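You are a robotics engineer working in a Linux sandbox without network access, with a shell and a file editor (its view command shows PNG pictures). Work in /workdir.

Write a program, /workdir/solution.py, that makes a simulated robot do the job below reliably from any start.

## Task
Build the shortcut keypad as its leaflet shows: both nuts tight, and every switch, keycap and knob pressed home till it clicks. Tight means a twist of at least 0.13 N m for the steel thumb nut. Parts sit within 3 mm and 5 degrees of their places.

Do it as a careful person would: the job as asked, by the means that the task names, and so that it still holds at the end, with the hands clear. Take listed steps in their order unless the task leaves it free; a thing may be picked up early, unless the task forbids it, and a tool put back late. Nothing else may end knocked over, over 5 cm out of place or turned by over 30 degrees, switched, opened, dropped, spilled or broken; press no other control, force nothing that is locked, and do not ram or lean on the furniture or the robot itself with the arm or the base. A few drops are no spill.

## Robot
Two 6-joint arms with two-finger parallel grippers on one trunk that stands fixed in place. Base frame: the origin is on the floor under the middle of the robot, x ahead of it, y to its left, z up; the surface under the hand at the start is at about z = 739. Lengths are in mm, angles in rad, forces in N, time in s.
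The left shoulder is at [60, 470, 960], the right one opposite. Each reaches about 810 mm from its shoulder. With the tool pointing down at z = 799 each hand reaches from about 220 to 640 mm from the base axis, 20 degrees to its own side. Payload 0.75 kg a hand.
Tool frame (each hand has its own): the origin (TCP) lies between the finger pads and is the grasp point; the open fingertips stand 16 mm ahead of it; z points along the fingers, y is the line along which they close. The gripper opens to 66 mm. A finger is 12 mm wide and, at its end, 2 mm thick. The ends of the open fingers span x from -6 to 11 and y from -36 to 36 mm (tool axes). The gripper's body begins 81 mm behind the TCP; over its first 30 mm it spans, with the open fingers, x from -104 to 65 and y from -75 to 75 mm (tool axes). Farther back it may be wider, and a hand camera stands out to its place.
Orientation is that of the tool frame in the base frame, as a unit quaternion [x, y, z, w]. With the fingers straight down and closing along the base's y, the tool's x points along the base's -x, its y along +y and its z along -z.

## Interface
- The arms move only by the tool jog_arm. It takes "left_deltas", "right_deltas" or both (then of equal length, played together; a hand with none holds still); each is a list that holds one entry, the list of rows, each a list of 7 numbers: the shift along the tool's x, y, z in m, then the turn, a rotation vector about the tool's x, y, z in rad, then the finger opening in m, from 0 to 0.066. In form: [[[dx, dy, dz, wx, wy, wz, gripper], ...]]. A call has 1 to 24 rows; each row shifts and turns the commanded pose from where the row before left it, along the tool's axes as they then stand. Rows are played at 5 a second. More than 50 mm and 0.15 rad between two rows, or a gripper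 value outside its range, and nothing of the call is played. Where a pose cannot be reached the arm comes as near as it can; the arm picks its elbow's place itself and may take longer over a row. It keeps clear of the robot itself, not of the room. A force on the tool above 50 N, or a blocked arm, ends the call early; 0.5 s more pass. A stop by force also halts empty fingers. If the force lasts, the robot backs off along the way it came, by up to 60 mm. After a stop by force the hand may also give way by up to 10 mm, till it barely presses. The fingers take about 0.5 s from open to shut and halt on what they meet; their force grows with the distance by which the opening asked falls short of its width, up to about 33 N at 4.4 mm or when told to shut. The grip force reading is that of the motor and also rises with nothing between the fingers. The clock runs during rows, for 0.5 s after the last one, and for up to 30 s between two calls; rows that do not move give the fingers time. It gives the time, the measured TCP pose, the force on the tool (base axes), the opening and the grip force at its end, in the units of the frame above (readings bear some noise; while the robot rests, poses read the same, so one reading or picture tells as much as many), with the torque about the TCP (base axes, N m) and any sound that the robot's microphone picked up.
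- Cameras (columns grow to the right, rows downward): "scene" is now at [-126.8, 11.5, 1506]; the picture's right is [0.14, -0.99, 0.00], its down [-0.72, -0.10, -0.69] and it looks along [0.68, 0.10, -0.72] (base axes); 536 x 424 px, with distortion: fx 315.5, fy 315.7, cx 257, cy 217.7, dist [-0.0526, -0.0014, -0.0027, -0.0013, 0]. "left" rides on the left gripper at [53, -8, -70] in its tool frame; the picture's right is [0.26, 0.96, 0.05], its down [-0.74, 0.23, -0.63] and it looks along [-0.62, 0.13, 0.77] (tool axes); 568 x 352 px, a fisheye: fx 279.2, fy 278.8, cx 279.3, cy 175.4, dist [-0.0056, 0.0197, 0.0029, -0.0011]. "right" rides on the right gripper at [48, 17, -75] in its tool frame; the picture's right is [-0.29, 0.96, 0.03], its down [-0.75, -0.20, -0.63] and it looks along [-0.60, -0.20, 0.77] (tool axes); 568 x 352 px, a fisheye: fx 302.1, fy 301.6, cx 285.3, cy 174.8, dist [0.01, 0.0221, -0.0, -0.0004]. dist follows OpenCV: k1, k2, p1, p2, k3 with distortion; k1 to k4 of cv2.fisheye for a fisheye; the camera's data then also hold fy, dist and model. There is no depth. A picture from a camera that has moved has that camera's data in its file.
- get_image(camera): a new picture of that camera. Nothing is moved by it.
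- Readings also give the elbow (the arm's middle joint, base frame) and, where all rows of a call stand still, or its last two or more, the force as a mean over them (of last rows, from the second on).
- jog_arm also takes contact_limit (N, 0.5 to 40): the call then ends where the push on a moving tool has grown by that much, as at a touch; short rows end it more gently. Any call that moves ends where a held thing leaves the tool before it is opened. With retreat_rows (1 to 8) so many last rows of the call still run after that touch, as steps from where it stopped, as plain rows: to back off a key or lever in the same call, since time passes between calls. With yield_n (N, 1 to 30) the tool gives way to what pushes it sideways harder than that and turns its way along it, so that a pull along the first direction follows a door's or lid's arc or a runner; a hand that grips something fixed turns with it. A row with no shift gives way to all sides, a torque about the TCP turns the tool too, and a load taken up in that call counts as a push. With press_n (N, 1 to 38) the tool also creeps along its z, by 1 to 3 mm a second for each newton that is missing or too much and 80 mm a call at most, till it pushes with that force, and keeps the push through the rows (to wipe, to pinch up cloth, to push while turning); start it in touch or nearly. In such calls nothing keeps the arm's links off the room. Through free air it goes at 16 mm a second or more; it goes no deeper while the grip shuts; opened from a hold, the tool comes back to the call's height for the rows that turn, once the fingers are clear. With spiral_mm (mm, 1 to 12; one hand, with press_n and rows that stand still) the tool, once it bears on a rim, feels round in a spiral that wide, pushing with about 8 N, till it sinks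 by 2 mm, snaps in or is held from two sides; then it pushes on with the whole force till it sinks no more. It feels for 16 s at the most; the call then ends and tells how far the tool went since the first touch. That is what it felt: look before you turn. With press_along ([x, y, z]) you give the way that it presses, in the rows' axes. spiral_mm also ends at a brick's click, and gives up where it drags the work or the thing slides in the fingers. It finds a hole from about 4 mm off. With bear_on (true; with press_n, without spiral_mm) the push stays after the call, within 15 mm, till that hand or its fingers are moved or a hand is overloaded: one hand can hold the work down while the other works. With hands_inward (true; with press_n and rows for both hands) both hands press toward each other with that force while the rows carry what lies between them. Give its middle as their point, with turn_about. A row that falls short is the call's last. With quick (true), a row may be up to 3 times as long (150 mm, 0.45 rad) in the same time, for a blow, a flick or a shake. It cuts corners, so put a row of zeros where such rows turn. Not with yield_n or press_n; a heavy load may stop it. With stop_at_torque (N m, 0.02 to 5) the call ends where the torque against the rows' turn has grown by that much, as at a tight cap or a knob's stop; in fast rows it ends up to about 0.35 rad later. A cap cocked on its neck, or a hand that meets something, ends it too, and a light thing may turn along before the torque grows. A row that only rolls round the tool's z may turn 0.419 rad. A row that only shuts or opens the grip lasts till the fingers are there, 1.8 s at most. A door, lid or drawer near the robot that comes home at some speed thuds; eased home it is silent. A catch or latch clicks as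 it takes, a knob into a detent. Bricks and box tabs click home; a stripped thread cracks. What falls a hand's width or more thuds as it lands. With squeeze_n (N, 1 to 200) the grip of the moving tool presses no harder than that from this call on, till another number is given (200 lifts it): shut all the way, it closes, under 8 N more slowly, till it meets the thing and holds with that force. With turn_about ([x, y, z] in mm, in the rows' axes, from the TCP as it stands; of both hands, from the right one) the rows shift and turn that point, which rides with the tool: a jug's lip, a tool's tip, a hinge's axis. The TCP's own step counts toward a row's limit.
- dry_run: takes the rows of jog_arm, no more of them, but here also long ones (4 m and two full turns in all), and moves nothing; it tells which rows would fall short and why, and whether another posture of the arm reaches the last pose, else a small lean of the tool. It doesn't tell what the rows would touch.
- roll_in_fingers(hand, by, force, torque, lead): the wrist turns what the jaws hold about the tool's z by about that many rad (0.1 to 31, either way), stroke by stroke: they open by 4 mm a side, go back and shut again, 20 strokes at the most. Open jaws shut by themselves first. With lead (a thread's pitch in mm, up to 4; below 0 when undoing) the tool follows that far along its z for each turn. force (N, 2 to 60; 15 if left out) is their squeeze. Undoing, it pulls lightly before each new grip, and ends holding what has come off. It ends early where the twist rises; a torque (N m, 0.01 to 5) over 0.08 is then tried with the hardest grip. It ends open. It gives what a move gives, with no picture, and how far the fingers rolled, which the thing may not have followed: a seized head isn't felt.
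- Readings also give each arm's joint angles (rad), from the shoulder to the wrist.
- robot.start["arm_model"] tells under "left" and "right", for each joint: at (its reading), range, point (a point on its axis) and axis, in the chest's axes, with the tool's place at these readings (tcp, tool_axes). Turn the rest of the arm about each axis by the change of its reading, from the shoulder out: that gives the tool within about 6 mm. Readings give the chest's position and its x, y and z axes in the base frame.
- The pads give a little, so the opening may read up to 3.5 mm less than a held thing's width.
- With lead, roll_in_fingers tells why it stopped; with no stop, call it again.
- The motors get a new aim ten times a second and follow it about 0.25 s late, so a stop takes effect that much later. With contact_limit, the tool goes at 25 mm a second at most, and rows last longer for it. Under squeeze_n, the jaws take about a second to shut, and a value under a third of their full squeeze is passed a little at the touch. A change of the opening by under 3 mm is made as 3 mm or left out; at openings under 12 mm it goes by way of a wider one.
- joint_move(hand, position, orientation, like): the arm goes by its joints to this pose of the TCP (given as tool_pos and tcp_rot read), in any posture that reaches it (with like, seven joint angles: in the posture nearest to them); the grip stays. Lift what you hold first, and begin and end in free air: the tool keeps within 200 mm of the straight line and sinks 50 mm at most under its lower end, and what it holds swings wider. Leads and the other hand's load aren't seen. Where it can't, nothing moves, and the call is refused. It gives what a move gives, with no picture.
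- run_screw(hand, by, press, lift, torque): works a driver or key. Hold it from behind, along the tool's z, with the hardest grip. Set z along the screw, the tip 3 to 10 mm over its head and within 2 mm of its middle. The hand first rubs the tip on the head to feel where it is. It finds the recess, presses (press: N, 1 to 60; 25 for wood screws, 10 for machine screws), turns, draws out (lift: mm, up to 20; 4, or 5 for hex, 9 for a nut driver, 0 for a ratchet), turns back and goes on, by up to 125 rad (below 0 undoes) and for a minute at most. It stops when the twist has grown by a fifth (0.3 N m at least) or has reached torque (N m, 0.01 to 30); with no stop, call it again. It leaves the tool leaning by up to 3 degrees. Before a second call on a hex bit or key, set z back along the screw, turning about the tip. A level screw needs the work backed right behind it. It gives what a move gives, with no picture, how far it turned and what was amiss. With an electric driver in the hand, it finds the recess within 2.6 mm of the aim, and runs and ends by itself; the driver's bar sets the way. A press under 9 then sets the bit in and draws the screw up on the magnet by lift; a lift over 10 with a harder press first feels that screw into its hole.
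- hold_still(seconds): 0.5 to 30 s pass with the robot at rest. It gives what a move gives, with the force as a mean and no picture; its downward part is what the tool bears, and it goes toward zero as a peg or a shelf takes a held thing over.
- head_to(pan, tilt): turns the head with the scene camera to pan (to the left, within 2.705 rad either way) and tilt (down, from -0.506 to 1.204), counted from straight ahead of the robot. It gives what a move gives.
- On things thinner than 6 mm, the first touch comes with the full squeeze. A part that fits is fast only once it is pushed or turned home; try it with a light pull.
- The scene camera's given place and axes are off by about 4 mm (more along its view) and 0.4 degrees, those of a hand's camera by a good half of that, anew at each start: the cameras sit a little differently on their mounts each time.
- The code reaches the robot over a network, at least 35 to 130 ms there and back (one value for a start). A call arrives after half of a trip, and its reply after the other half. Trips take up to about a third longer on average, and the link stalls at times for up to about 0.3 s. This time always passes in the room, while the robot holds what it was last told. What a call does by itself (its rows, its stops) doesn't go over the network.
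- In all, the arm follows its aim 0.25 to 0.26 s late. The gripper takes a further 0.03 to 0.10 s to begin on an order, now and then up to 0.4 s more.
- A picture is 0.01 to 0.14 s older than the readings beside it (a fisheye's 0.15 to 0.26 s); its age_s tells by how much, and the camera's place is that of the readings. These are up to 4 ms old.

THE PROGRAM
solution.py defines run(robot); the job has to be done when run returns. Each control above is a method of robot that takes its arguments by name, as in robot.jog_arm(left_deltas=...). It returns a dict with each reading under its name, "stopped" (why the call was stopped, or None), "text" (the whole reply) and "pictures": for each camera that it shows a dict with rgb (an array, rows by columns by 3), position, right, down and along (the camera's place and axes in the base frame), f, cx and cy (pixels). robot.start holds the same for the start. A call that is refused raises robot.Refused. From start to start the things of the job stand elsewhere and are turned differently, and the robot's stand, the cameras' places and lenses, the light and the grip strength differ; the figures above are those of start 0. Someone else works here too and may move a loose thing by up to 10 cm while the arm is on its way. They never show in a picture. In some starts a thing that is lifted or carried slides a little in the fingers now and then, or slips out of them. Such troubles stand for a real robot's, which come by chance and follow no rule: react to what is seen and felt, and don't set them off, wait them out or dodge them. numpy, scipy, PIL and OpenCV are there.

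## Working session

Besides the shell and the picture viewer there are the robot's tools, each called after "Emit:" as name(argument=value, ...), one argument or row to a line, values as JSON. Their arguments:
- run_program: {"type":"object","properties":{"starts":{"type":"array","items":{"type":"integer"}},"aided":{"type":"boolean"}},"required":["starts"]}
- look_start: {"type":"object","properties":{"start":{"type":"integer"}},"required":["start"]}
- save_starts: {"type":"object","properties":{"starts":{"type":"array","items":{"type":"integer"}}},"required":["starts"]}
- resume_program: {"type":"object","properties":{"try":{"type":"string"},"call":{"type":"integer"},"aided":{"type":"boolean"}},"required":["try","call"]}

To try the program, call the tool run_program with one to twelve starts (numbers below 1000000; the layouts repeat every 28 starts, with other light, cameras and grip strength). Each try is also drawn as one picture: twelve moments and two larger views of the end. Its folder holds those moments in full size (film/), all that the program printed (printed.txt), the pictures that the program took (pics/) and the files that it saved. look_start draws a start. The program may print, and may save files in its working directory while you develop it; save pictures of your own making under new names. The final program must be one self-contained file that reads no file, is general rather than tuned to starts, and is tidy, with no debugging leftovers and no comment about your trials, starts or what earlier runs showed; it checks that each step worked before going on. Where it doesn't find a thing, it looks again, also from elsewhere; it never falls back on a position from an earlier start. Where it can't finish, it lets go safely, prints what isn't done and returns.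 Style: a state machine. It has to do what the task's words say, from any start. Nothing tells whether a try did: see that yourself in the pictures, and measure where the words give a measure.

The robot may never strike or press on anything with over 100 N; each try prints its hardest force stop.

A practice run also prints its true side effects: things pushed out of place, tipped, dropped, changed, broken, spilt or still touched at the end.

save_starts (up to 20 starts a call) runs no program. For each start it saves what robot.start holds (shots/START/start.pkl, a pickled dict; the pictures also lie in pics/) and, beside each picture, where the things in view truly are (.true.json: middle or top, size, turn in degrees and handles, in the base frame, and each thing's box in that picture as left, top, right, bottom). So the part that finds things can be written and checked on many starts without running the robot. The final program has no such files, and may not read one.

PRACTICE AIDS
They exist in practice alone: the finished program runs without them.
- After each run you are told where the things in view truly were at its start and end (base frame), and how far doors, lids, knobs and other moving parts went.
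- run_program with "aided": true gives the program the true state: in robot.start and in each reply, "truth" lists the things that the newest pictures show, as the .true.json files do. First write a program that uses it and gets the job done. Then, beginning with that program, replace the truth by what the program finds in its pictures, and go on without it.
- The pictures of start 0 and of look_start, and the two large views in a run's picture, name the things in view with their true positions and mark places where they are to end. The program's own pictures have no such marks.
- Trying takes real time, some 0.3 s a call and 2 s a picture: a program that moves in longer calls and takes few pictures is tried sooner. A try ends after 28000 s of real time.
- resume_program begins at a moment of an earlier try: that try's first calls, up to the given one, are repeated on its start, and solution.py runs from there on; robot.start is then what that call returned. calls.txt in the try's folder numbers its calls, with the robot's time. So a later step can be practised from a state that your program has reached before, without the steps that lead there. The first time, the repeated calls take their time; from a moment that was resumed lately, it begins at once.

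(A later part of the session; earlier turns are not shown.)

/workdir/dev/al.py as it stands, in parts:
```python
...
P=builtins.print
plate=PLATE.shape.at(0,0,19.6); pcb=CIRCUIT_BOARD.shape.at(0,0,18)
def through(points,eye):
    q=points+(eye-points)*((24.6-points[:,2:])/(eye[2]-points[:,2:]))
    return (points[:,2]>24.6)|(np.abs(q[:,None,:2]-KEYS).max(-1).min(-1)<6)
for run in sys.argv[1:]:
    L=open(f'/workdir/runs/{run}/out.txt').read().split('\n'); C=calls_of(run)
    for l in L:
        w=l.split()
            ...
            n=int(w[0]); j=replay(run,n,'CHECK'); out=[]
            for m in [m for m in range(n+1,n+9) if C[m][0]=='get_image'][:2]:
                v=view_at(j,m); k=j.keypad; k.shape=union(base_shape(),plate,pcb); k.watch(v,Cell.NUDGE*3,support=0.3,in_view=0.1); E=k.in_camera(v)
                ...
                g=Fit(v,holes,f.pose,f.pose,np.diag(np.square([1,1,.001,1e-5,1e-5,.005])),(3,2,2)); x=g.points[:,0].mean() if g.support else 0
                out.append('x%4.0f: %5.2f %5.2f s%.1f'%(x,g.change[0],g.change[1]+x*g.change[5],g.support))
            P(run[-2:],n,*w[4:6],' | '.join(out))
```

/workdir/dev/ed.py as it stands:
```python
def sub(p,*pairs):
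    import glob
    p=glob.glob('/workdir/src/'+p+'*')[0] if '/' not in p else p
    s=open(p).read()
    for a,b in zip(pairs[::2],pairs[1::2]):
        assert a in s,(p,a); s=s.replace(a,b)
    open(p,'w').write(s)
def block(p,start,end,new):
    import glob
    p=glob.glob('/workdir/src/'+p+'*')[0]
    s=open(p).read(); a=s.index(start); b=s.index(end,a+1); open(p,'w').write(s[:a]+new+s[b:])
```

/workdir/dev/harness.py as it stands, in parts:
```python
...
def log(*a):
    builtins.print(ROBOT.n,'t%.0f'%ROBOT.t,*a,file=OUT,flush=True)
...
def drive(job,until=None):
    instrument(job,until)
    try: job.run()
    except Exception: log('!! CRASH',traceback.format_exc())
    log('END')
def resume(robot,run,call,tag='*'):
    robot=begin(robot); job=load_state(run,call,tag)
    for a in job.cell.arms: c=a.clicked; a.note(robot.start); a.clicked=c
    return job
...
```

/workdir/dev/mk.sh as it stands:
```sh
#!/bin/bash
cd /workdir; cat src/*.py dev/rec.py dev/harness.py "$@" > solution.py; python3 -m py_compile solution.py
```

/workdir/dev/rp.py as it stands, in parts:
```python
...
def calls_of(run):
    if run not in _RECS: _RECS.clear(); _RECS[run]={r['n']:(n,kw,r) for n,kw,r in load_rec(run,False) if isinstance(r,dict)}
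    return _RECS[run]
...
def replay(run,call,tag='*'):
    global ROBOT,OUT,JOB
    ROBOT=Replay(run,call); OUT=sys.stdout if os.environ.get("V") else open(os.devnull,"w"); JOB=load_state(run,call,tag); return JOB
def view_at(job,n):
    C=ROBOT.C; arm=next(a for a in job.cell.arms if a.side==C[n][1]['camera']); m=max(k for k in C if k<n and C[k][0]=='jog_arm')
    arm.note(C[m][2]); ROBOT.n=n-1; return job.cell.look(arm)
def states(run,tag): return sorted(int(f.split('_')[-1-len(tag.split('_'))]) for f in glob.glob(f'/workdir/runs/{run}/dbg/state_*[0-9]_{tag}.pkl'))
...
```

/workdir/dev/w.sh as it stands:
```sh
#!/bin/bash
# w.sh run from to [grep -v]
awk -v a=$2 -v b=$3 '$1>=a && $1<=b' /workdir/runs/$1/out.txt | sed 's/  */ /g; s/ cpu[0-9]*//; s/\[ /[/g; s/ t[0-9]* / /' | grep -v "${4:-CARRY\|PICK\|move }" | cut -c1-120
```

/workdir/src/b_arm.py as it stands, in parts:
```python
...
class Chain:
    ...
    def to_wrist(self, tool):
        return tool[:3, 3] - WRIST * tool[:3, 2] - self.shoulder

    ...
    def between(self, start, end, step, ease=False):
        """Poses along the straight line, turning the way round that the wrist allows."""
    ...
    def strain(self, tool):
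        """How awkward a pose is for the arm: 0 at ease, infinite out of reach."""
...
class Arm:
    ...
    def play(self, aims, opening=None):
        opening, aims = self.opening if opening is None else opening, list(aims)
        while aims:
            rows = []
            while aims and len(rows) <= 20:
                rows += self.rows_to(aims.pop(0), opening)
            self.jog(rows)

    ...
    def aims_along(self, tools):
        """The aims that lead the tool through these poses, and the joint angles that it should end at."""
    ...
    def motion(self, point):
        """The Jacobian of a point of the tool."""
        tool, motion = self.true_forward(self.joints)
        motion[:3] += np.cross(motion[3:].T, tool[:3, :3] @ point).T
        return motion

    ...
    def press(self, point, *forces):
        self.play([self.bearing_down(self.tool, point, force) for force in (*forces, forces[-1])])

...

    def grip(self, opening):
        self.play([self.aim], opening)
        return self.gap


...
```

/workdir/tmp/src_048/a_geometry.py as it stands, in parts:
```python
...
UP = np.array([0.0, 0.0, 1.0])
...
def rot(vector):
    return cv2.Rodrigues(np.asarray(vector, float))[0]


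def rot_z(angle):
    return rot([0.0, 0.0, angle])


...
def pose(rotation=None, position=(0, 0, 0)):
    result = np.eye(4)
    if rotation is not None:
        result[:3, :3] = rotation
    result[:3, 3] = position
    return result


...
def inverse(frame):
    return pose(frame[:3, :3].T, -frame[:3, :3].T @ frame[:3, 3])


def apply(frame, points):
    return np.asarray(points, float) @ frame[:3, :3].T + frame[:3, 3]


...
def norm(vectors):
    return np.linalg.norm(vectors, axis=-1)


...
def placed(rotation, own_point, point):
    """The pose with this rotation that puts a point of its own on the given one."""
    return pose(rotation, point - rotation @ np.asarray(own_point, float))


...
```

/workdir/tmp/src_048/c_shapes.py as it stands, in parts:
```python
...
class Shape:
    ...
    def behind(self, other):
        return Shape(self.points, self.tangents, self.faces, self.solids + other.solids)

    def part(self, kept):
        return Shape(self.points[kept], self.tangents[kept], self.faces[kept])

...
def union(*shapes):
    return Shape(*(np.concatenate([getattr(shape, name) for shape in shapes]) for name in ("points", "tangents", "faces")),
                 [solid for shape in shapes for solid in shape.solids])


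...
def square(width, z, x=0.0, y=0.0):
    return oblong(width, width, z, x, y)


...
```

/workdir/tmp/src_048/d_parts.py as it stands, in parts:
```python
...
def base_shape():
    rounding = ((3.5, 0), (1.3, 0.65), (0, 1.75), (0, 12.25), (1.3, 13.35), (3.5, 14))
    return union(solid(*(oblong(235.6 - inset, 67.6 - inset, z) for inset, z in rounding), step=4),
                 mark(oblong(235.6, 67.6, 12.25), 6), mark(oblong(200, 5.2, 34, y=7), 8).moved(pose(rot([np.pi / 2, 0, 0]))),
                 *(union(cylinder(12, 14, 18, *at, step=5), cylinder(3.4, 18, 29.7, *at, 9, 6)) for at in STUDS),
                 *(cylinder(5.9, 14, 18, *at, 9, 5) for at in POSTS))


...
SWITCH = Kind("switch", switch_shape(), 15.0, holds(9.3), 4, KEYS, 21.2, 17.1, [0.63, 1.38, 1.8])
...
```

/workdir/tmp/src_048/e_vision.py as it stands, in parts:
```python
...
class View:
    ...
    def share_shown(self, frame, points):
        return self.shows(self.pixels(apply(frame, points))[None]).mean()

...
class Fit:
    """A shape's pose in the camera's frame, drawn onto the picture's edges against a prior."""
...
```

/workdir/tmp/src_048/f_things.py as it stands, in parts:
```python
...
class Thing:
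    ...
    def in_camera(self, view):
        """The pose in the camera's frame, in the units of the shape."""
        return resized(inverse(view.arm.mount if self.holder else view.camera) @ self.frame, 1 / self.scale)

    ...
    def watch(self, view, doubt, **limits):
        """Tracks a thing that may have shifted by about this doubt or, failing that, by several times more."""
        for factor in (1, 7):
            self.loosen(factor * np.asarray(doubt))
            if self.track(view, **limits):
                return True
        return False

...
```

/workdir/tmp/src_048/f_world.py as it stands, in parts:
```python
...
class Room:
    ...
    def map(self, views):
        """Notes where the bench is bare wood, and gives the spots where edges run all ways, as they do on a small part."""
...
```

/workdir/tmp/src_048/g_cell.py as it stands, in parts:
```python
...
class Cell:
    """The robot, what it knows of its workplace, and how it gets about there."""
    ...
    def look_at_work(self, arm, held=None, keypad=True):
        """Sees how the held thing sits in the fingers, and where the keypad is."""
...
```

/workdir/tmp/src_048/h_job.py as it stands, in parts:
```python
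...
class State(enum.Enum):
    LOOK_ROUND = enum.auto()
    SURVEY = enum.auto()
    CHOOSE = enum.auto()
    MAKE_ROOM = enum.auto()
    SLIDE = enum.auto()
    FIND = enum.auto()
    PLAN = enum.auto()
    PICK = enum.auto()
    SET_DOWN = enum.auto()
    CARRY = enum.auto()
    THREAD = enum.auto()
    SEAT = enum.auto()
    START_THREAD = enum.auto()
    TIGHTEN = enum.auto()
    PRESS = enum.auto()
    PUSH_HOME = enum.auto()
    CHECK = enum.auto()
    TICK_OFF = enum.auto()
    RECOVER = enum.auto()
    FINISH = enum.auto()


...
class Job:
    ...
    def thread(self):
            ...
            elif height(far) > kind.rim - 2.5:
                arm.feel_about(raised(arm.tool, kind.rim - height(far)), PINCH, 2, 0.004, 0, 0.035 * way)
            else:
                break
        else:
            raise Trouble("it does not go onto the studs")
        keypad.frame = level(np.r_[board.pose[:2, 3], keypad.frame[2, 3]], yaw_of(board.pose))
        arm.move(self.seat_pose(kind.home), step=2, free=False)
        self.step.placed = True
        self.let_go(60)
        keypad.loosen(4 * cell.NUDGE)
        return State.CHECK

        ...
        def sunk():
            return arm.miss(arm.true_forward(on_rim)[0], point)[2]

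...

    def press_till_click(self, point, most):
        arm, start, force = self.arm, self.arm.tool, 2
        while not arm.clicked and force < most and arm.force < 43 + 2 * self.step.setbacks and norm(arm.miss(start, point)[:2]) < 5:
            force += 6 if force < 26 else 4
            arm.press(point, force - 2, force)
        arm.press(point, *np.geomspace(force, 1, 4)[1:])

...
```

```bash
cd /workdir && cat > dev/al2.py <<'E'
# offsets of PCB and plate against the base over time
exec(open('/workdir/dev/al.py').read().split('for run in')[0])
run=sys.argv[1]; a,b=map(int,sys.argv[2:4]); C=calls_of(run); base=base_shape()
S=sorted((n,s.name) for s in State for n in states(run,s.name))
for m in range(a,b):
    if C[m][0]!='get_image' or C[m][1]['camera']=='scene': continue
    n,st=max(s for s in S if s[0]<m); n2,st2=min(s for s in S if s[0]>=m)
    j=replay(run,n2,st2); v=view_at(j,m); k=j.keypad
    if norm(k.in_camera(v)[:3,3])>290 or v.share_shown(k.in_camera(v),k.shape.points)<0.4: continue
    k.shape=union(base,plate,pcb)
    if not k.watch(v,Cell.NUDGE*3,support=0.4,in_view=0.1): continue
    E=k.in_camera(v); D=np.diag(np.square([1,1,.001,1e-5,1e-5,.005]))
    f=Fit(v,plate.part(plate.points[:,2]>24).behind(pcb),E,E,np.diag(np.square([1,1,.3,.001,.001,.01])))
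    g=Fit(v,pcb.part(through(pcb.points,inverse(f.pose)[:3,3])&(pcb.points[:,2]<20)),f.pose,f.pose,D,(3,2,2))
    h=Fit(v,base.behind(plate).behind(pcb),f.pose,f.pose,D,(3,2,2))
    P(m,st[:6],v.arm.side[0],'d%d'%norm(E[:3,3]),'pcb %5.2f %5.2f'%tuple(g.change[:2]),'base %5.2f %5.2f'%tuple(h.change[:2]))
E
python3 dev/al2.py 048_start49 305 700
```

```text
312 CHECK l d216 pcb -0.74 -1.09 base  0.09 -0.32
314 CHECK l d213 pcb -0.69 -1.30 base  0.34 -0.17
331 SURVEY r d275 pcb -0.63 -1.04 base -0.40 -0.49
333 SURVEY r d283 pcb -0.70 -0.92 base -0.42  0.13
341 SURVEY l d269 pcb -0.74 -0.99 base -0.12  0.71
343 SURVEY l d252 pcb -0.78 -1.10 base -0.40 -0.61
374 SLIDE r d193 pcb -0.91 -0.63 base -0.22  0.57
388 SLIDE r d270 pcb -0.07 -0.12 base  0.31  0.36
413 CHECK l d231 pcb  0.09 -0.11 base  0.30  0.05
415 CHECK l d198 pcb  0.10 -0.00 base  0.62  0.60
418 TIGHTE r d170 pcb -0.17  0.04 base -0.33  0.02
515 CHECK l d230 pcb  0.28 -0.17 base  0.26 -0.14
517 CHECK l d196 pcb  0.40 -0.15 base  0.66  0.55
520 CHOOSE r d269 pcb  0.10  0.06 base -0.01 -0.16
533 CARRY r d196 pcb  0.29  0.11 base  0.16 -0.28
535 CARRY r d187 pcb  0.26  0.05 base  0.34 -0.30
538 START_ r d178 pcb  0.30  0.69 base  0.26 -0.23
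543 CHECK r d198 pcb  0.17 -0.07 base  0.05  0.46
545 CHECK r d230 pcb  0.37  0.09 base  0.30 -0.27
548 TIGHTE l d172 pcb  0.23 -0.16 base -0.12 -0.04
556 TIGHTE r d185 pcb  0.08  0.08 base -0.02 -0.28
628 CHECK r d197 pcb  0.60  0.07 base -0.01  0.52
630 CHECK r d229 pcb  0.76  0.14 base  0.30 -0.31
649 CARRY l d189 pcb  0.72 -0.14 base  0.52 -0.34
651 CARRY l d178 pcb  0.69 -0.07 base  0.48 -0.22
653 SEAT l d172 pcb  0.39 -0.20 base  0.38 -0.23
656 SEAT l d171 pcb  0.59 -0.18 base  0.48 -0.29
665 CHECK l d213 pcb  0.67 -0.16 base -0.03 -0.05
667 CHECK l d194 pcb  0.91 -0.04 base  0.25 -0.25
689 RECOVE r d270 pcb  0.76  0.03 base  0.22  0.56
692 CHECK l d211 pcb  0.66 -0.14 base -0.05  0.01
694 CHECK l d193 pcb  0.75  0.05 base  0.22 -0.27
```

```bash
cd /workdir && dev/w.sh 048_start49 285 412 "fit\|move" | head -32; python3 dev/al2.py 048_start44 200 360;  python3 dev/al2.py 048_start46 260 380
```

```text
291 gap 55.1
292 CARRY switch plate
293 at [-148.3 -96.1 44.7 -5.4 -0.1 178.1] [45.6 -126.8 50.8] [-353.9 -120.5 38.6] | switch pl 323 97 z36 yaw88 tilt3
296 at [1.6 39.9 54.5 0.2 0.2 -0.2] [1.7 41.7 55. ] [1.7 41.1 54.1] | switch pl 459 -53 z51 yaw-90 tilt1
298 at [-0.7 38.4 41.8 -0. 0.4 -0.1] [-0.7 40. 42.4] [-0.7 39.6 41.1] | switch pl 457 -50 z39 yaw-90 tilt1
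298 THREAD switch plate
304 at [0.3 0.1 38.2 -0.1 -2.3 0. ] [0.4 0.1 34.2] [0.2 0.2 42.2] | switch pl 419 -50 z33 yaw-90 tilt2
306 at [-2.1 -2.4 25.5 -0.5 0.2 0.4] [-2.3 -3.2 25.7] [-2.3 -1.9 25.1] | switch pl 416 -48 z22 yaw-90 tilt1
309 CHECK switch plate
314 sits [-0.1 -0.1 19.9 -0.1 -0.2 -0.2] | switch pl 417 -49 z19 yaw-90 tilt0
314 SURVEY switch plate
367 parts 18 of 32 missing [] worst 0.75 scale 0.964
367 MAKE_ROOM thumb nut 1
367 keypad [418. -48.] -> [388. -28.]
367 SLIDE thumb nut 1
372 gap 3.1
379 unsettled [0.75 -0.09 -1.1 -0. ]
380 gap 3.1
388 MAKE_ROOM thumb nut 1
388 keypad [389. -29.] -> [389. -29.]
388 FIND thumb nut 1
393 inspect thumb nut 0.75 tip0.0 [329.5 269.6 -2.6] col1 0.25
393 PLAN left direct lean -0.00 at [330. 269. 759.] hind 0.00
393 PICK thumb nut 1
400 gap 13.8
401 CARRY thumb nut 1
403 at [-0.1 1.5 53.6 0.9 1.1 -0. ] | steel thu 397 67 z52 yaw54 tilt0
405 at [0.6 -0.3 38.6 0.3 0.3 -0.2] | steel thu 399 67 z38 yaw54 tilt1
405 START_THREAD thumb nut 1
408 at [0.1 0.5 27.6 1.1 1.5 -0.1] | steel thu 398 68 z28 yaw62 tilt0
411 CHECK thumb nut 1
205 CHECK r d218 pcb -0.07  0.73 base -0.09 -0.08
207 CHECK r d217 pcb -0.17  0.53 base -0.13  0.45
222 RECOVE r d272 pcb -0.08  0.61 base -0.40  0.75
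225 CHOOSE l d261 pcb -0.34  0.42 base  0.36  0.27
230 PLAN l d235 pcb  0.00  0.00 base  0.38 -0.21
232 PLAN l d220 pcb  0.00  0.00 base  0.58 -0.21
234 PLAN l d210 pcb  0.00  0.00 base  0.59  0.07
255 SET_DO r d269 pcb -0.36 -1.75 base  0.36  0.11
257 SET_DO r d255 pcb -0.17 -2.44 base -0.59  0.08
259 CHOOSE r d233 pcb -0.18  0.01 base  0.16  0.07
261 CHOOSE r d254 pcb  0.50 -0.46 base  0.51  0.25
291 SLIDE r d189 pcb  0.05 -0.03 base  0.59  0.52
305 SLIDE r d270 pcb  0.06 -0.07 base  0.21  0.20
308 SLIDE l d162 pcb  0.33  0.02 base  0.09 -0.20
326 SLIDE r d269 pcb  0.10 -0.06 base -0.16  0.87
352 CHECK l d234 pcb  0.02 -0.07 base -0.27  0.03
354 CHECK l d207 pcb  0.09 -0.07 base -0.21  0.74
357 TIGHTE r d170 pcb  0.02  0.12 base -0.12  0.41
266 CHECK r d208 pcb  0.64  0.26 base -0.45  0.16
268 CHECK r d209 pcb  0.57  0.33 base  0.06 -0.24
294 SURVEY l d270 pcb  0.70  0.21 base  0.13 -0.28
296 SURVEY l d230 pcb  0.65  0.23 base -0.11  1.01
344 SET_DO l d248 pcb  0.61  0.11 base  0.61 -0.37
346 SET_DO l d255 pcb  0.06 -2.58 base -0.45 -0.41
348 CHOOSE l d250 pcb  0.69  0.11 base  0.67 -0.45
350 CHOOSE l d255 pcb  0.34 -2.48 base -0.61 -0.43
372 CHECK l d226 pcb -0.02  0.19 base -0.65 -0.15
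374 CHECK l d192 pcb  0.44  0.03 base  0.11  0.28
377 TIGHTE r d173 pcb  0.02 -0.09 base  0.14  0.50
```

```bash
cd /workdir && sed -i "s/out.append('x%4.0f: %5.2f %5.2f s%.1f'%(x,g.change\[0\],g.change\[1\]+x\*g.change\[5\],g.support))/out.append([g.change[0],g.change[1]+x*g.change[5],g.change[5]*72,g.support+1e-6])/; s/            P(run\[-2:\],n,\*w\[4:6\],' | '.join(out))/            out=np.array(out); P(w[4][0]+w[5][0]*(w[4]=='nut'),'%.1f,%.1f'%tuple(np.average(out[:,:2],0,out[:,3])),end='  ')/; s/    for l in L:/    P('\\\\n'+run[:3],run[-2:],end=' ')\n    for l in L:\n        if ' SLIDE ' in l: P('S',end=' ')/" dev/al.py; python3 dev/al.py $(ls runs | grep "^04[2348]") 2>&1 | cut -c1-170
```

```text
042 29 p -0.2,-0.3  S n1 -0.3,0.0  n1 -0.7,-0.0  n2 -0.5,-0.0  n2 -0.4,0.0  
042 31 S p 0.4,0.4  n1 -0.1,0.6  n2 0.3,0.6  n2 0.9,-0.3  
042 32 S p 0.0,0.3  n1 -0.1,0.3  n1 -0.1,0.2  n1 -0.2,0.3  n2 -0.2,0.3  n2 -0.1,0.3  
042 37 S p -0.8,0.5  n1 -0.0,0.2  n1 -0.2,0.0  n1 -0.2,0.0  n1 -0.2,-0.0  n2 -0.1,-0.0  n2 -0.1,-0.1  n2 -0.0,-0.1  n2 0.1,-0.0  
043 28 S S 
043 30 S 
043 33 S p -0.3,-0.6  S n1 -0.5,-0.2  n1 -0.4,0.0  n2 -0.2,-0.4  n2 0.9,-0.0  
043 34 S p 0.3,-0.6  n1 0.1,-0.6  n1 -0.5,0.0  n2 -0.4,0.0  n2 -0.6,0.1  
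043 38 S p -0.0,0.6  n1 -0.7,-0.4  n1 -0.6,-0.2  n2 -0.5,-0.1  n2 -0.5,0.0  
043 41 p 0.3,0.0  S n1 0.1,0.0  n1 0.1,-0.2  n1 -0.2,-0.2  n2 -0.6,-0.1  n2 -0.4,0.0  
044 28 S S p 0.0,-0.8  S n1 0.2,-0.3  n1 -0.3,-0.1  
044 30 S p -0.1,0.3  S n2 -0.3,-0.1  n2 0.2,0.4  
044 33 S 
044 35 p 0.0,-0.0  n1 -0.1,-0.3  n1 -0.7,-0.0  n1 -0.7,-0.1  
044 36 S p -0.2,-0.2  S n1 -0.7,-0.1  n1 -0.5,0.1  n2 -0.2,0.1  n2 -0.2,0.1  
044 38 S p 0.6,-0.5  
044 39 S 
044 40 p 0.0,-0.8  S n1 -0.2,-0.2  n1 -0.8,0.6  
048 42 p 0.4,0.2  S n1 -0.2,-0.0  n1 0.0,-0.1  n2 0.0,-0.0  n2 0.2,-0.0  
048 43 S p 0.7,-0.5  n1 0.4,-0.6  n1 0.3,-0.4  n2 0.4,-0.1  n2 0.2,0.1  
048 44 S p -0.1,0.6  S S n1 0.1,-0.1  n1 0.3,0.0  n2 0.4,-0.0  n2 0.3,-0.1  
048 45 S p -0.5,0.0  n1 -0.3,0.0  n1 0.0,0.0  n2 -0.2,-0.1  n2 -0.1,-0.1  
048 46 S p 0.6,0.3  n1 0.2,0.1  n1 0.3,0.2  n2 0.2,0.2  n2 0.8,0.3  
048 47 S p 0.0,-0.9  n1 -0.0,0.1  n1 -0.2,-0.3  n2 -0.3,-0.3  n2 -0.3,-0.3  
048 48 p -0.1,-0.3  S n1 -0.2,-0.2  n1 -0.2,-0.1  n1 -0.0,-0.0  n2 -0.1,-0.0  n2 0.2,0.1  
048 49 S p -0.7,-1.2  S n1 -0.0,-0.0  n1 0.2,-0.1  n2 0.3,0.0  n2 0.7,0.1  
```

```bash
cd /workdir && cat > dev/ex13.py <<'E'
def run(robot):
    global JOB
    j=JOB=resume(robot,'048_start49',656,'PRESS'); a=j.arm; k=j.keypad
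    pivot=apply(j.thing.frame,[0,0,4.5]); T0=a.tool; P0=apply(T0,pivot)
    log('strain',a.chain.strain(T0),norm(a.chain.to_wrist(T0)))
    def go(tx,ty,f):
        T=placed(rot(k.pose[:3,:3]@[tx,ty,0])@T0[:3,:3],pivot,np.r_[P0[:2],apply(a.tool,pivot)[2]])
        tau=-a.motion(pivot)[2]*f
        aims,_=a.aims_along(a.chain.between(a.tool,T,6))
        a.play([x+tau/a.STIFFNESS for x in aims]); log(tx,ty,f,a.reply[a.side+'_contact_force']); j.cell.look_at_work(a,j.thing)
    for ty in (0.05,0.1,0.15,0.05,-0.05,-0.1,-0.15,0): go(0,ty,6)
    a.press(pivot,6,14); j.cell.look_at_work(a,j.thing)
E
dev/mk.sh dev/ex13.py
```

```text
(no output)
```

Emit:
resume_program(
  try="048_start49",
  call=656,
  aided=true,
)

```text
start 49: the program ran to its end; ended at 1005 s after 18 calls; force stops 0; side effects: kp switch blue is still touched; picture: runs/049_start49/film.png
truly, at the start (base frame, mm): keypad base middle [493.0, -58.0, 758.0], turned -85.0 degrees; keypad circuit board middle [329.0, -165.0, 754.0], turned -83.0 degrees; switch plate middle [324.0, 99.0, 763.0], turned 88.0 degrees; steel thumb nut middle [392.0, -243.0, 748.0], turned 21.0 degrees; steel thumb nut middle [387.0, -21.0, 748.0], turned -91.0 degrees; blue key switch middle [480.0, 102.0, 752.0], turned -87.0 degrees; orange key switch middle [547.0, 235.0, 752.0], turned 92.0 degrees; yellow key switch middle [382.0, 119.0, 752.0], turned -115.0 degrees; green key switch middle [538.0, 97.0, 752.0], turned -145.0 degrees; pink key switch middle [612.0, 278.0, 752.0], turned -145.0 degrees; red key switch middle [384.0, 263.0, 752.0], turned 130.0 degrees; white key switch middle [424.0, 132.0, 752.0], turned -146.0 degrees; blue keycap middle [391.0, -131.0, 748.0],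 turned 92.0 degrees; orange keycap middle [269.0, -190.0, 748.0], turned 13.0 degrees; yellow keycap middle [437.0, -234.0, 748.0], turned 152.0 degrees; green keycap middle [509.0, -323.0, 748.0], turned 101.0 degrees
truly, at the end (base frame, mm): keypad base middle [388.0, -27.0, 758.0], turned -89.0 degrees; keypad circuit board middle [388.0, -27.0, 772.0], turned -89.0 degrees; switch plate middle [388.0, -27.0, 766.0], turned -89.0 degrees; steel thumb nut middle [400.0, -123.0, 773.0], turned -129.0 degrees; steel thumb nut middle [398.0, 69.0, 773.0], turned 115.0 degrees; blue key switch middle [372.0, 42.0, 770.0], turned -179.0 degrees; yellow key switch middle [382.0, 119.0, 752.0], turned -115.0 degrees; green key switch middle [538.0, 97.0, 752.0], turned -145.0 degrees; white key switch middle [424.0, 132.0, 752.0], turned -146.0 degrees; blue keycap middle [260.0, -14.0, 748.0], turned 120.0 degrees; orange keycap middle [269.0, -190.0, 748.0], turned 13.0 degrees; yellow keycap middle [437.0, -234.0, 748.0], turned 152.0 degrees; green keycap middle [509.0, -323.0, 748.0], turned 101.0 degrees; pink keycap middle [278.0, 250.0, 748.0], turned -64.0 degrees; red keycap middle [382.0, -482.0, 748.0], turned 119.0 degrees; white keycap middle [306.0, -313.0, 748.0], turned -136.0 degrees
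```

```bash
cd /workdir; dev/w.sh $(ls -t runs | head -1) 0 9999 "fit "
```

```text
656 strain 0.012968546082839401 530.295225822353
657 0 0.05 6 [-6.5, 8.4, 6.8]
658 at [-0. 0.9 19.3 0.2 2.6 0.6] | blue key 372 42 z19 yaw-180 tilt4
659 0 0.1 6 [-7.9, 9.3, 8.1]
660 at [-0.7 0.5 19.3 -0.1 5.6 0.7] | blue key 372 42 z18 yaw-179 tilt6
661 0 0.15 6 [-8.3, 11.1, 7.0]
662 at [-1.2 0.4 19.6 -0.4 8.3 0.9] | blue key 372 42 z18 yaw-179 tilt8
663 0 0.05 6 [7.9, -10.3, 0.6]
664 at [-0.7 0.4 19.5 -0.4 2.8 0.8] | blue key 372 42 z19 yaw-180 tilt4
665 0 -0.05 6 [8.4, -10.9, 0.4]
666 at [-0.1 0.5 19.8 -0.3 -3.3 0.7] | blue key 372 43 z19 yaw-180 tilt4
667 0 -0.1 6 [9.5, -11.5, -0.9]
668 at [0.3 0.5 18.5 -0.1 -6.4 0.8] | blue key 372 43 z17 yaw-180 tilt7
669 0 -0.15 6 [8.1, -10.3, -0.1]
670 at [0.3 0.3 18.7 -0.6 -9.4 0.9] | blue key 372 43 z17 yaw-180 tilt9
671 0 0 6 [-6.3, 10.3, 6.9]
672 at [-0.1 0.4 18. 0.2 -1.2 1. ] | blue key 372 42 z17 yaw-179 tilt4
673 press 14 [-0.2 0.2 17.4 0.1 -1.1 1.1] [-1.9, 3.1, 13.7]
674 at [0. 0.4 17.7 0.5 -1.5 1.1] | blue key 372 42 z17 yaw-179 tilt4
```

```bash
cd /workdir && cat dev/st.py | head -30; python3 dev/st.py switch '048*' | cut -c1-150
```

```text
exec(open('/workdir/dev/rp.py').read())
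import re
name=sys.argv[1]
for pat in sys.argv[2:]:
  for d in sorted(glob.glob('/workdir/runs/'+pat)):
    run=d.split('/')[-1]; L=open(d+'/out.txt').read().split('\n'); C=calls_of(run)
    for i,l in enumerate(L):
        if 'SEAT '+name in l:
            n=int(l.split()[0]); side='left' if 'left_deltas' in C[n+1][1] else 'right'; o=[]; z0=None
            for x in L[i+1:]:
                w=x.split()
                if len(w)>2 and w[2]=='at':
                    k=int(w[0])-1; z=C[k][2][side+'_tool_pos'][2]; z0=z0 or z
                    v=[float(a) for a in re.search(r'\[(.*?)\]',x).group(1).split()]; tz=re.search(r' z(-?\d+)',x)
                    o.append('%.1f,%.1f,%.1f/%.1f/%s'%(v[0],v[1],v[2],z-z0,tz and tz.group(1)))
                elif len(w)>2 and (w[2].isupper() or w[2]=='!!'): break
            builtins.print(run[2:],n,side[0],' '.join(o[:5]),len(o),w[2])
8_start42 646 l 0.1,2.9,21.8/0.0/22 -0.2,-0.1,18.5/-3.6/18 2 PRESS
8_start42 675 l -2.6,0.4,21.1/0.0/21 0.2,0.2,17.8/-3.3/18 2 PRESS
8_start42 708 l -3.1,0.1,23.7/0.0/20 0.7,0.1,22.9/0.5/17 1.9,-3.4,25.3/0.3/18 1.2,-5.0,28.6/0.1/17 0.5,-5.0,29.0/0.1/18 10 !!
8_start42 876 r -1.1,-3.4,24.8/0.0/22 -1.0,1.0,22.2/-2.6/19 2 PRESS
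8_start42 958 r -0.9,-2.6,21.6/0.0/23 -0.7,0.2,19.4/-2.5/19 2 PRESS
8_start42 986 r 0.1,2.7,20.8/0.0/22 0.2,-0.4,18.3/-2.1/19 2 PRESS
8_start43 663 l -0.7,3.2,21.3/0.0/21 -0.3,-0.1,18.4/-2.9/19 2 PRESS
8_start43 697 l -2.8,-0.5,20.8/0.0/21 0.3,-0.2,17.4/-3.3/18 2 PRESS
8_start43 782 l -0.0,-2.4,21.1/0.0/21 0.2,0.5,17.5/-3.4/18 2 PRESS
8_start43 1018 l -0.0,-3.1,22.5/0.0/21 -0.7,0.8,23.8/-0.2/21 -0.1,-1.1,23.9/-0.1/21 -2.0,0.9,25.2/-0.3/21 1.1,-0.1,25.7/-0.6/21 15 !!
8_start43 1107 l 0.5,-2.5,21.2/0.0/22 0.6,-0.1,19.0/-2.3/19 2 PRESS
8_start43 1310 l 1.5,-1.9,16.9/0.0/22 -1.4,-0.4,17.1/-0.1/22 0.5,-0.0,17.3/-0.3/22 -0.0,0.2,17.5/-0.2/22 -0.0,0.1,17.5/-0.4/22 15 !!
8_start43 1404 l -1.2,1.5,22.0/0.0/21 -0.8,0.0,19.1/-3.1/18 2 PRESS
8_start44 609 r -1.2,4.0,22.0/0.0/21 -0.2,-0.2,18.5/-3.4/18 2 PRESS
8_start44 660 l 0.3,3.3,20.4/0.0/21 0.7,0.1,18.0/-2.6/19 2 PRESS
8_start44 688 l -3.8,-0.9,20.9/0.0/21 0.2,-0.3,18.1/-2.8/18 2 PRESS
8_start44 721 l -1.0,2.9,21.6/0.0/21 -0.5,-0.1,18.1/-3.4/18 2 PRESS
8_start44 748 l -0.5,3.8,21.6/0.0/21 -0.4,-0.1,18.5/-3.2/18 2 PRESS
8_start44 798 r -3.4,-0.8,20.7/0.0/21 0.2,-0.5,18.2/-1.8/19 2 PRESS
8_start44 842 l 0.2,3.4,21.3/0.0/21 0.4,-0.2,17.9/-3.3/18 2 PRESS
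8_start45 616 l 3.3,-0.2,20.4/0.0/22 0.2,0.7,17.2/-3.1/19 2 PRESS
8_start45 648 l 3.2,-0.9,21.3/0.0/23 0.1,0.3,17.5/-3.4/19 2 PRESS
8_start45 680 l 3.5,-0.4,21.3/0.0/23 0.0,0.2,18.8/-2.5/20 2 PRESS
8_start45 716 l -0.2,-3.8,22.1/0.0/23 0.1,0.3,20.1/-2.0/21 2 PRESS
8_start45 748 l -3.3,0.5,21.0/0.0/23 0.5,0.2,18.5/-2.1/20 2 PRESS
8_start45 846 l 0.3,3.6,22.4/0.0/23 -0.7,-0.5,18.9/-3.0/20 2 PRESS
8_start45 876 l 3.2,0.6,22.1/0.0/23 -0.9,0.1,17.5/-4.3/18 2 PRESS
8_start46 644 l -0.7,2.8,21.2/0.0/22 0.6,0.5,19.1/-2.0/20 2 PRESS
8_start46 804 l -0.4,3.0,21.6/0.0/22 -0.2,0.1,19.7/-2.2/20 2 PRESS
8_start46 965 l 0.2,2.6,21.6/0.0/22 -0.3,0.1,18.3/-3.6/19 2 PRESS
8_start46 1011 l -0.2,-2.7,23.4/0.0/22 -0.3,0.3,20.8/-3.2/19 2 PRESS
8_start46 1061 l 0.1,4.0,21.7/0.0/22 0.4,0.2,18.0/-3.3/19 2 PRESS
8_start46 1109 l -0.4,-3.8,22.3/0.0/22 0.4,0.0,20.4/-2.0/20 2 PRESS
8_start46 1167 l -1.0,-4.2,24.7/0.0/22 0.3,0.1,22.5/-2.2/20 2 PRESS
8_start47 686 l 2.6,0.9,21.3/0.0/21 -0.1,0.4,18.1/-3.2/18 2 PRESS
8_start47 715 l 2.7,0.5,21.5/0.0/22 -0.5,0.5,19.1/-2.3/19 2 PRESS
8_start47 763 l 2.2,0.0,21.1/0.0/21 -0.3,0.2,19.5/-2.0/20 2 PRESS
8_start47 807 l -2.5,0.1,21.0/0.0/21 -0.3,-0.1,19.3/-1.5/19 2 PRESS
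8_start47 855 l -2.8,0.5,20.8/0.0/22 0.8,-0.0,17.5/-3.0/18 2 PRESS
8_start47 904 l -2.0,-0.1,21.0/0.0/21 0.5,-0.1,17.6/-3.2/18 2 PRESS
8_start47 933 l 4.6,-0.1,25.5/0.0/24 -6.5,1.2,22.9/-2.4/22 2 PRESS
8_start47 1063 r 0.5,-2.4,23.4/0.0/22 -1.1,0.8,20.0/-3.4/18 2 PRESS
8_start48 598 l 0.0,3.1,21.1/0.0/21 -0.2,-0.6,17.8/-3.1/18 2 PRESS
8_start48 626 l -0.7,2.9,20.3/0.0/22 1.6,-0.3,17.5/-3.0/19 2 PRESS
8_start48 673 l -0.3,1.8,21.5/0.0/22 -0.2,-0.1,20.7/-1.3/20 2 PRESS
8_start48 720 l 2.0,-2.1,19.9/0.0/22 0.5,0.6,16.4/-3.9/18 2 PRESS
8_start48 769 l -0.5,2.4,22.6/0.0/22 -0.9,-0.9,19.8/-2.7/19 2 PRESS
8_start48 816 l 0.6,-2.9,21.3/0.0/22 0.5,0.1,17.9/-3.4/18 2 PRESS
8_start48 864 r 0.6,-3.3,21.7/0.0/22 -0.1,0.0,18.4/-3.2/19 2 PRESS
8_start49 651 l -0.3,2.6,21.5/0.0/21 -0.3,0.7,19.4/-1.8/19 2 PRESS
8_start49 815 l -0.6,2.1,22.5/0.0/21 -0.3,-0.2,20.3/-1.5/19 2 PRESS
8_start49 979 l -0.9,3.6,20.1/0.0/21 0.2,0.1,18.2/-1.9/19 2 PRESS
8_start49 1139 l -0.0,1.9,22.0/0.0/21 -0.5,0.0,19.8/-1.8/19 2 PRESS
8_start49 1244 l 1.0,2.7,22.9/0.0/21 -1.0,-0.6,20.7/-1.6/19 2 PRESS
```

```bash
cd /workdir && python3 - <<'E'
exec(open('dev/ed.py').read())
sub('b_arm',"    def grip(self, opening):",'''    def rock(self, point, tilt, force):
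        """Leans the tool all round on a point of it, while that pushes down."""
        start, torques = self.tool, -self.motion(point)[2] * force
        swings = [tilt * np.clip(3.5 - abs(angle - 3.5), 0, 0.7) / 0.7 * rot_z(1.15 * angle)[0] for angle in np.arange(0, 7.1, 0.35)]
        tools = [placed(rot(swing) @ start[:3, :3], point, apply(start, point)) for swing in swings]
        aims, _ = self.aims_along(tool for tool in tools if self.chain.strain(tool) < np.inf or tool is tools[-1])
        self.play([aim + torques / self.STIFFNESS for aim in aims])

    def grip(self, opening):''')
sub('h_job',"""                    self.step.placed = True
                    return State.PRESS
""","""                    self.step.placed = True
                    return State.ROCK if kind is SWITCH and sunk() < 2.7 and not arm.clicked else State.PRESS
""","    PRESS = enum.auto()\n","    ROCK = enum.auto()\n    PRESS = enum.auto()\n",
"    def press_till_click(",'''    def rock(self):
        """A switch that stays high stands on its peg; tilting it brings the peg over the circuit board's hole."""
        self.arm.rock(apply(self.thing.frame, 4.5 * UP), 0.13, 7)
        return State.PRESS

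    def press_till_click(''')
E
cat > dev/ex13.py <<'E'
def until(j):
    if j.state is State.PRESS: j.cell.look_at_work(j.arm,j.thing)
    return j.step.setbacks>=2.5 or j.step.number>=3
def run(robot):
    j=resume(robot,'048_start49',656,'PRESS'); j.state=State.ROCK; drive(j,until)
E
dev/mk.sh dev/ex13.py
```

```text
(no output)
```

Emit:
resume_program(
  try="048_start49",
  call=656,
  aided=true,
)

```text
start 49: the program ran to its end; ended at 1086 s after 67 calls; force stops 0; side effects: none; picture: runs/050_start49/film.png
truly, at the start (base frame, mm): keypad base middle [493.0, -58.0, 758.0], turned -85.0 degrees; keypad circuit board middle [329.0, -165.0, 754.0], turned -83.0 degrees; switch plate middle [324.0, 99.0, 763.0], turned 88.0 degrees; steel thumb nut middle [392.0, -243.0, 748.0], turned 21.0 degrees; steel thumb nut middle [387.0, -21.0, 748.0], turned -91.0 degrees; blue key switch middle [480.0, 102.0, 752.0], turned -87.0 degrees; orange key switch middle [547.0, 235.0, 752.0], turned 92.0 degrees; yellow key switch middle [382.0, 119.0, 752.0], turned -115.0 degrees; green key switch middle [538.0, 97.0, 752.0], turned -145.0 degrees; pink key switch middle [612.0, 278.0, 752.0], turned -145.0 degrees; red key switch middle [384.0, 263.0, 752.0], turned 130.0 degrees; white key switch middle [424.0, 132.0, 752.0], turned -146.0 degrees; blue keycap middle [391.0, -131.0, 748.0], turned 92.0 degrees; orange keycap middle [269.0, -190.0, 748.0], turned 13.0 degrees; yellow keycap middle [437.0, -234.0, 748.0], turned 152.0 degrees; green keycap middle [509.0, -323.0, 748.0], turned 101.0 degrees
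truly, at the end (base frame, mm): keypad base middle [386.0, -25.0, 758.0], turned -89.0 degrees; keypad circuit board middle [386.0, -25.0, 772.0], turned -89.0 degrees; switch plate middle [386.0, -25.0, 766.0], turned -89.0 degrees; steel thumb nut middle [399.0, -121.0, 773.0], turned -129.0 degrees; steel thumb nut middle [396.0, 71.0, 773.0], turned 115.0 degrees; blue key switch middle [370.0, 44.0, 769.0], turned -179.0 degrees; orange key switch middle [370.0, 21.0, 769.0], turned 0.0 degrees; yellow key switch middle [370.0, -2.0, 769.0], turned -179.0 degrees; green key switch middle [538.0, 97.0, 752.0], turned -145.0 degrees; blue keycap middle [260.0, -14.0, 748.0], turned 120.0 degrees; orange keycap middle [269.0, -190.0, 748.0], turned 13.0 degrees; yellow keycap middle [437.0, -234.0, 748.0], turned 152.0 degrees; green keycap middle [509.0, -323.0, 748.0], turned 101.0 degrees; pink keycap middle [278.0, 250.0, 748.0], turned -64.0 degrees; red keycap middle [382.0, -482.0, 748.0], turned 119.0 degrees; white keycap middle [306.0, -313.0, 748.0], turned -136.0 degrees
```

```bash
cd /workdir; dev/w.sh $(ls -t runs | head -1) 0 9999 "fit \|FIND\|PICK\|CARRY\|gap\|press [138]"
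```

```text
656 ROCK switch 1
659 at [-0.8 0.5 18.4 -0.3 -1.9 0.6] | blue key 372 43 z17 yaw-179 tilt8
659 PRESS switch 1
661 >> heard: snap
664 CHECK switch 1
664 sits [-1.3 -0.3 15.5 -0.5 -1.8 0.6] | blue key 372 43 z17 yaw-179 tilt0
668 inspect switch 0.59 tip0.0 [548.4 237. -0.9] col2 0.65
668 PLAN left direct lean 0.00 at [552. 237. 766.] hind 0.00
679 at [-1. 0.3 46.8 -0.4 1. 0.6] | orange ke 372 20 z46 yaw0 tilt0
681 at [1.4 -0.4 30.5 0. 0. -0.2] | orange ke 371 18 z29 yaw0 tilt1
681 SEAT switch 2
683 at [-0.6 3. 21.5 0.7 -0.2 -0.3] | orange ke 374 20 z21 yaw0 tilt1
685 at [0. 0.3 19.7 -0.3 -1.1 -0.2] | orange ke 372 20 z19 yaw0 tilt0
685 ROCK switch 2
688 at [-0.5 0.5 18.4 -0.3 -2.3 0.2] | orange ke 371 20 z17 yaw1 tilt7
688 PRESS switch 2
691 >> heard: snap
691 press 20 [-0.3 0.6 16.6 -0.1 -2.4 0.2] [-0.5, -0.4, 20.9]
694 CHECK switch 2
694 sits [-0.7 0.5 15.3 -0.3 -2.3 0.4] | orange ke 371 20 z17 yaw1 tilt0
698 inspect switch 0.63 tip0.0 [383.6 120.1 1.1] col3 0.59
698 PLAN left direct lean 0.10 at [386. 119. 767.] hind 0.00
708 at [-0.2 -1.5 46. -1.1 -1.9 0.2] | yellow ke 370 -2 z45 yaw-180 tilt1
710 at [0.6 0.6 29.8 -0.1 -0.1 0.6] | yellow ke 372 -3 z29 yaw-180 tilt1
710 SEAT switch 3
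712 at [0.4 2.4 21.4 0.7 -0.2 -0.1] | yellow ke 374 -3 z21 yaw180 tilt2
715 at [0.1 0.2 19.5 -0.2 -0. 0.2] | yellow ke 371 -2 z19 yaw-180 tilt0
715 ROCK switch 3
718 at [-0.4 0.5 17.6 0.3 -0.9 0.2] | yellow ke 371 -1 z17 yaw-179 tilt7
718 PRESS switch 3
720 >> heard: snap
723 CHECK switch 3
723 sits [-0.7 0.2 15.1 0.1 -0.8 0. ] | yellow ke 370 -2 z17 yaw-179 tilt0
723 END
```

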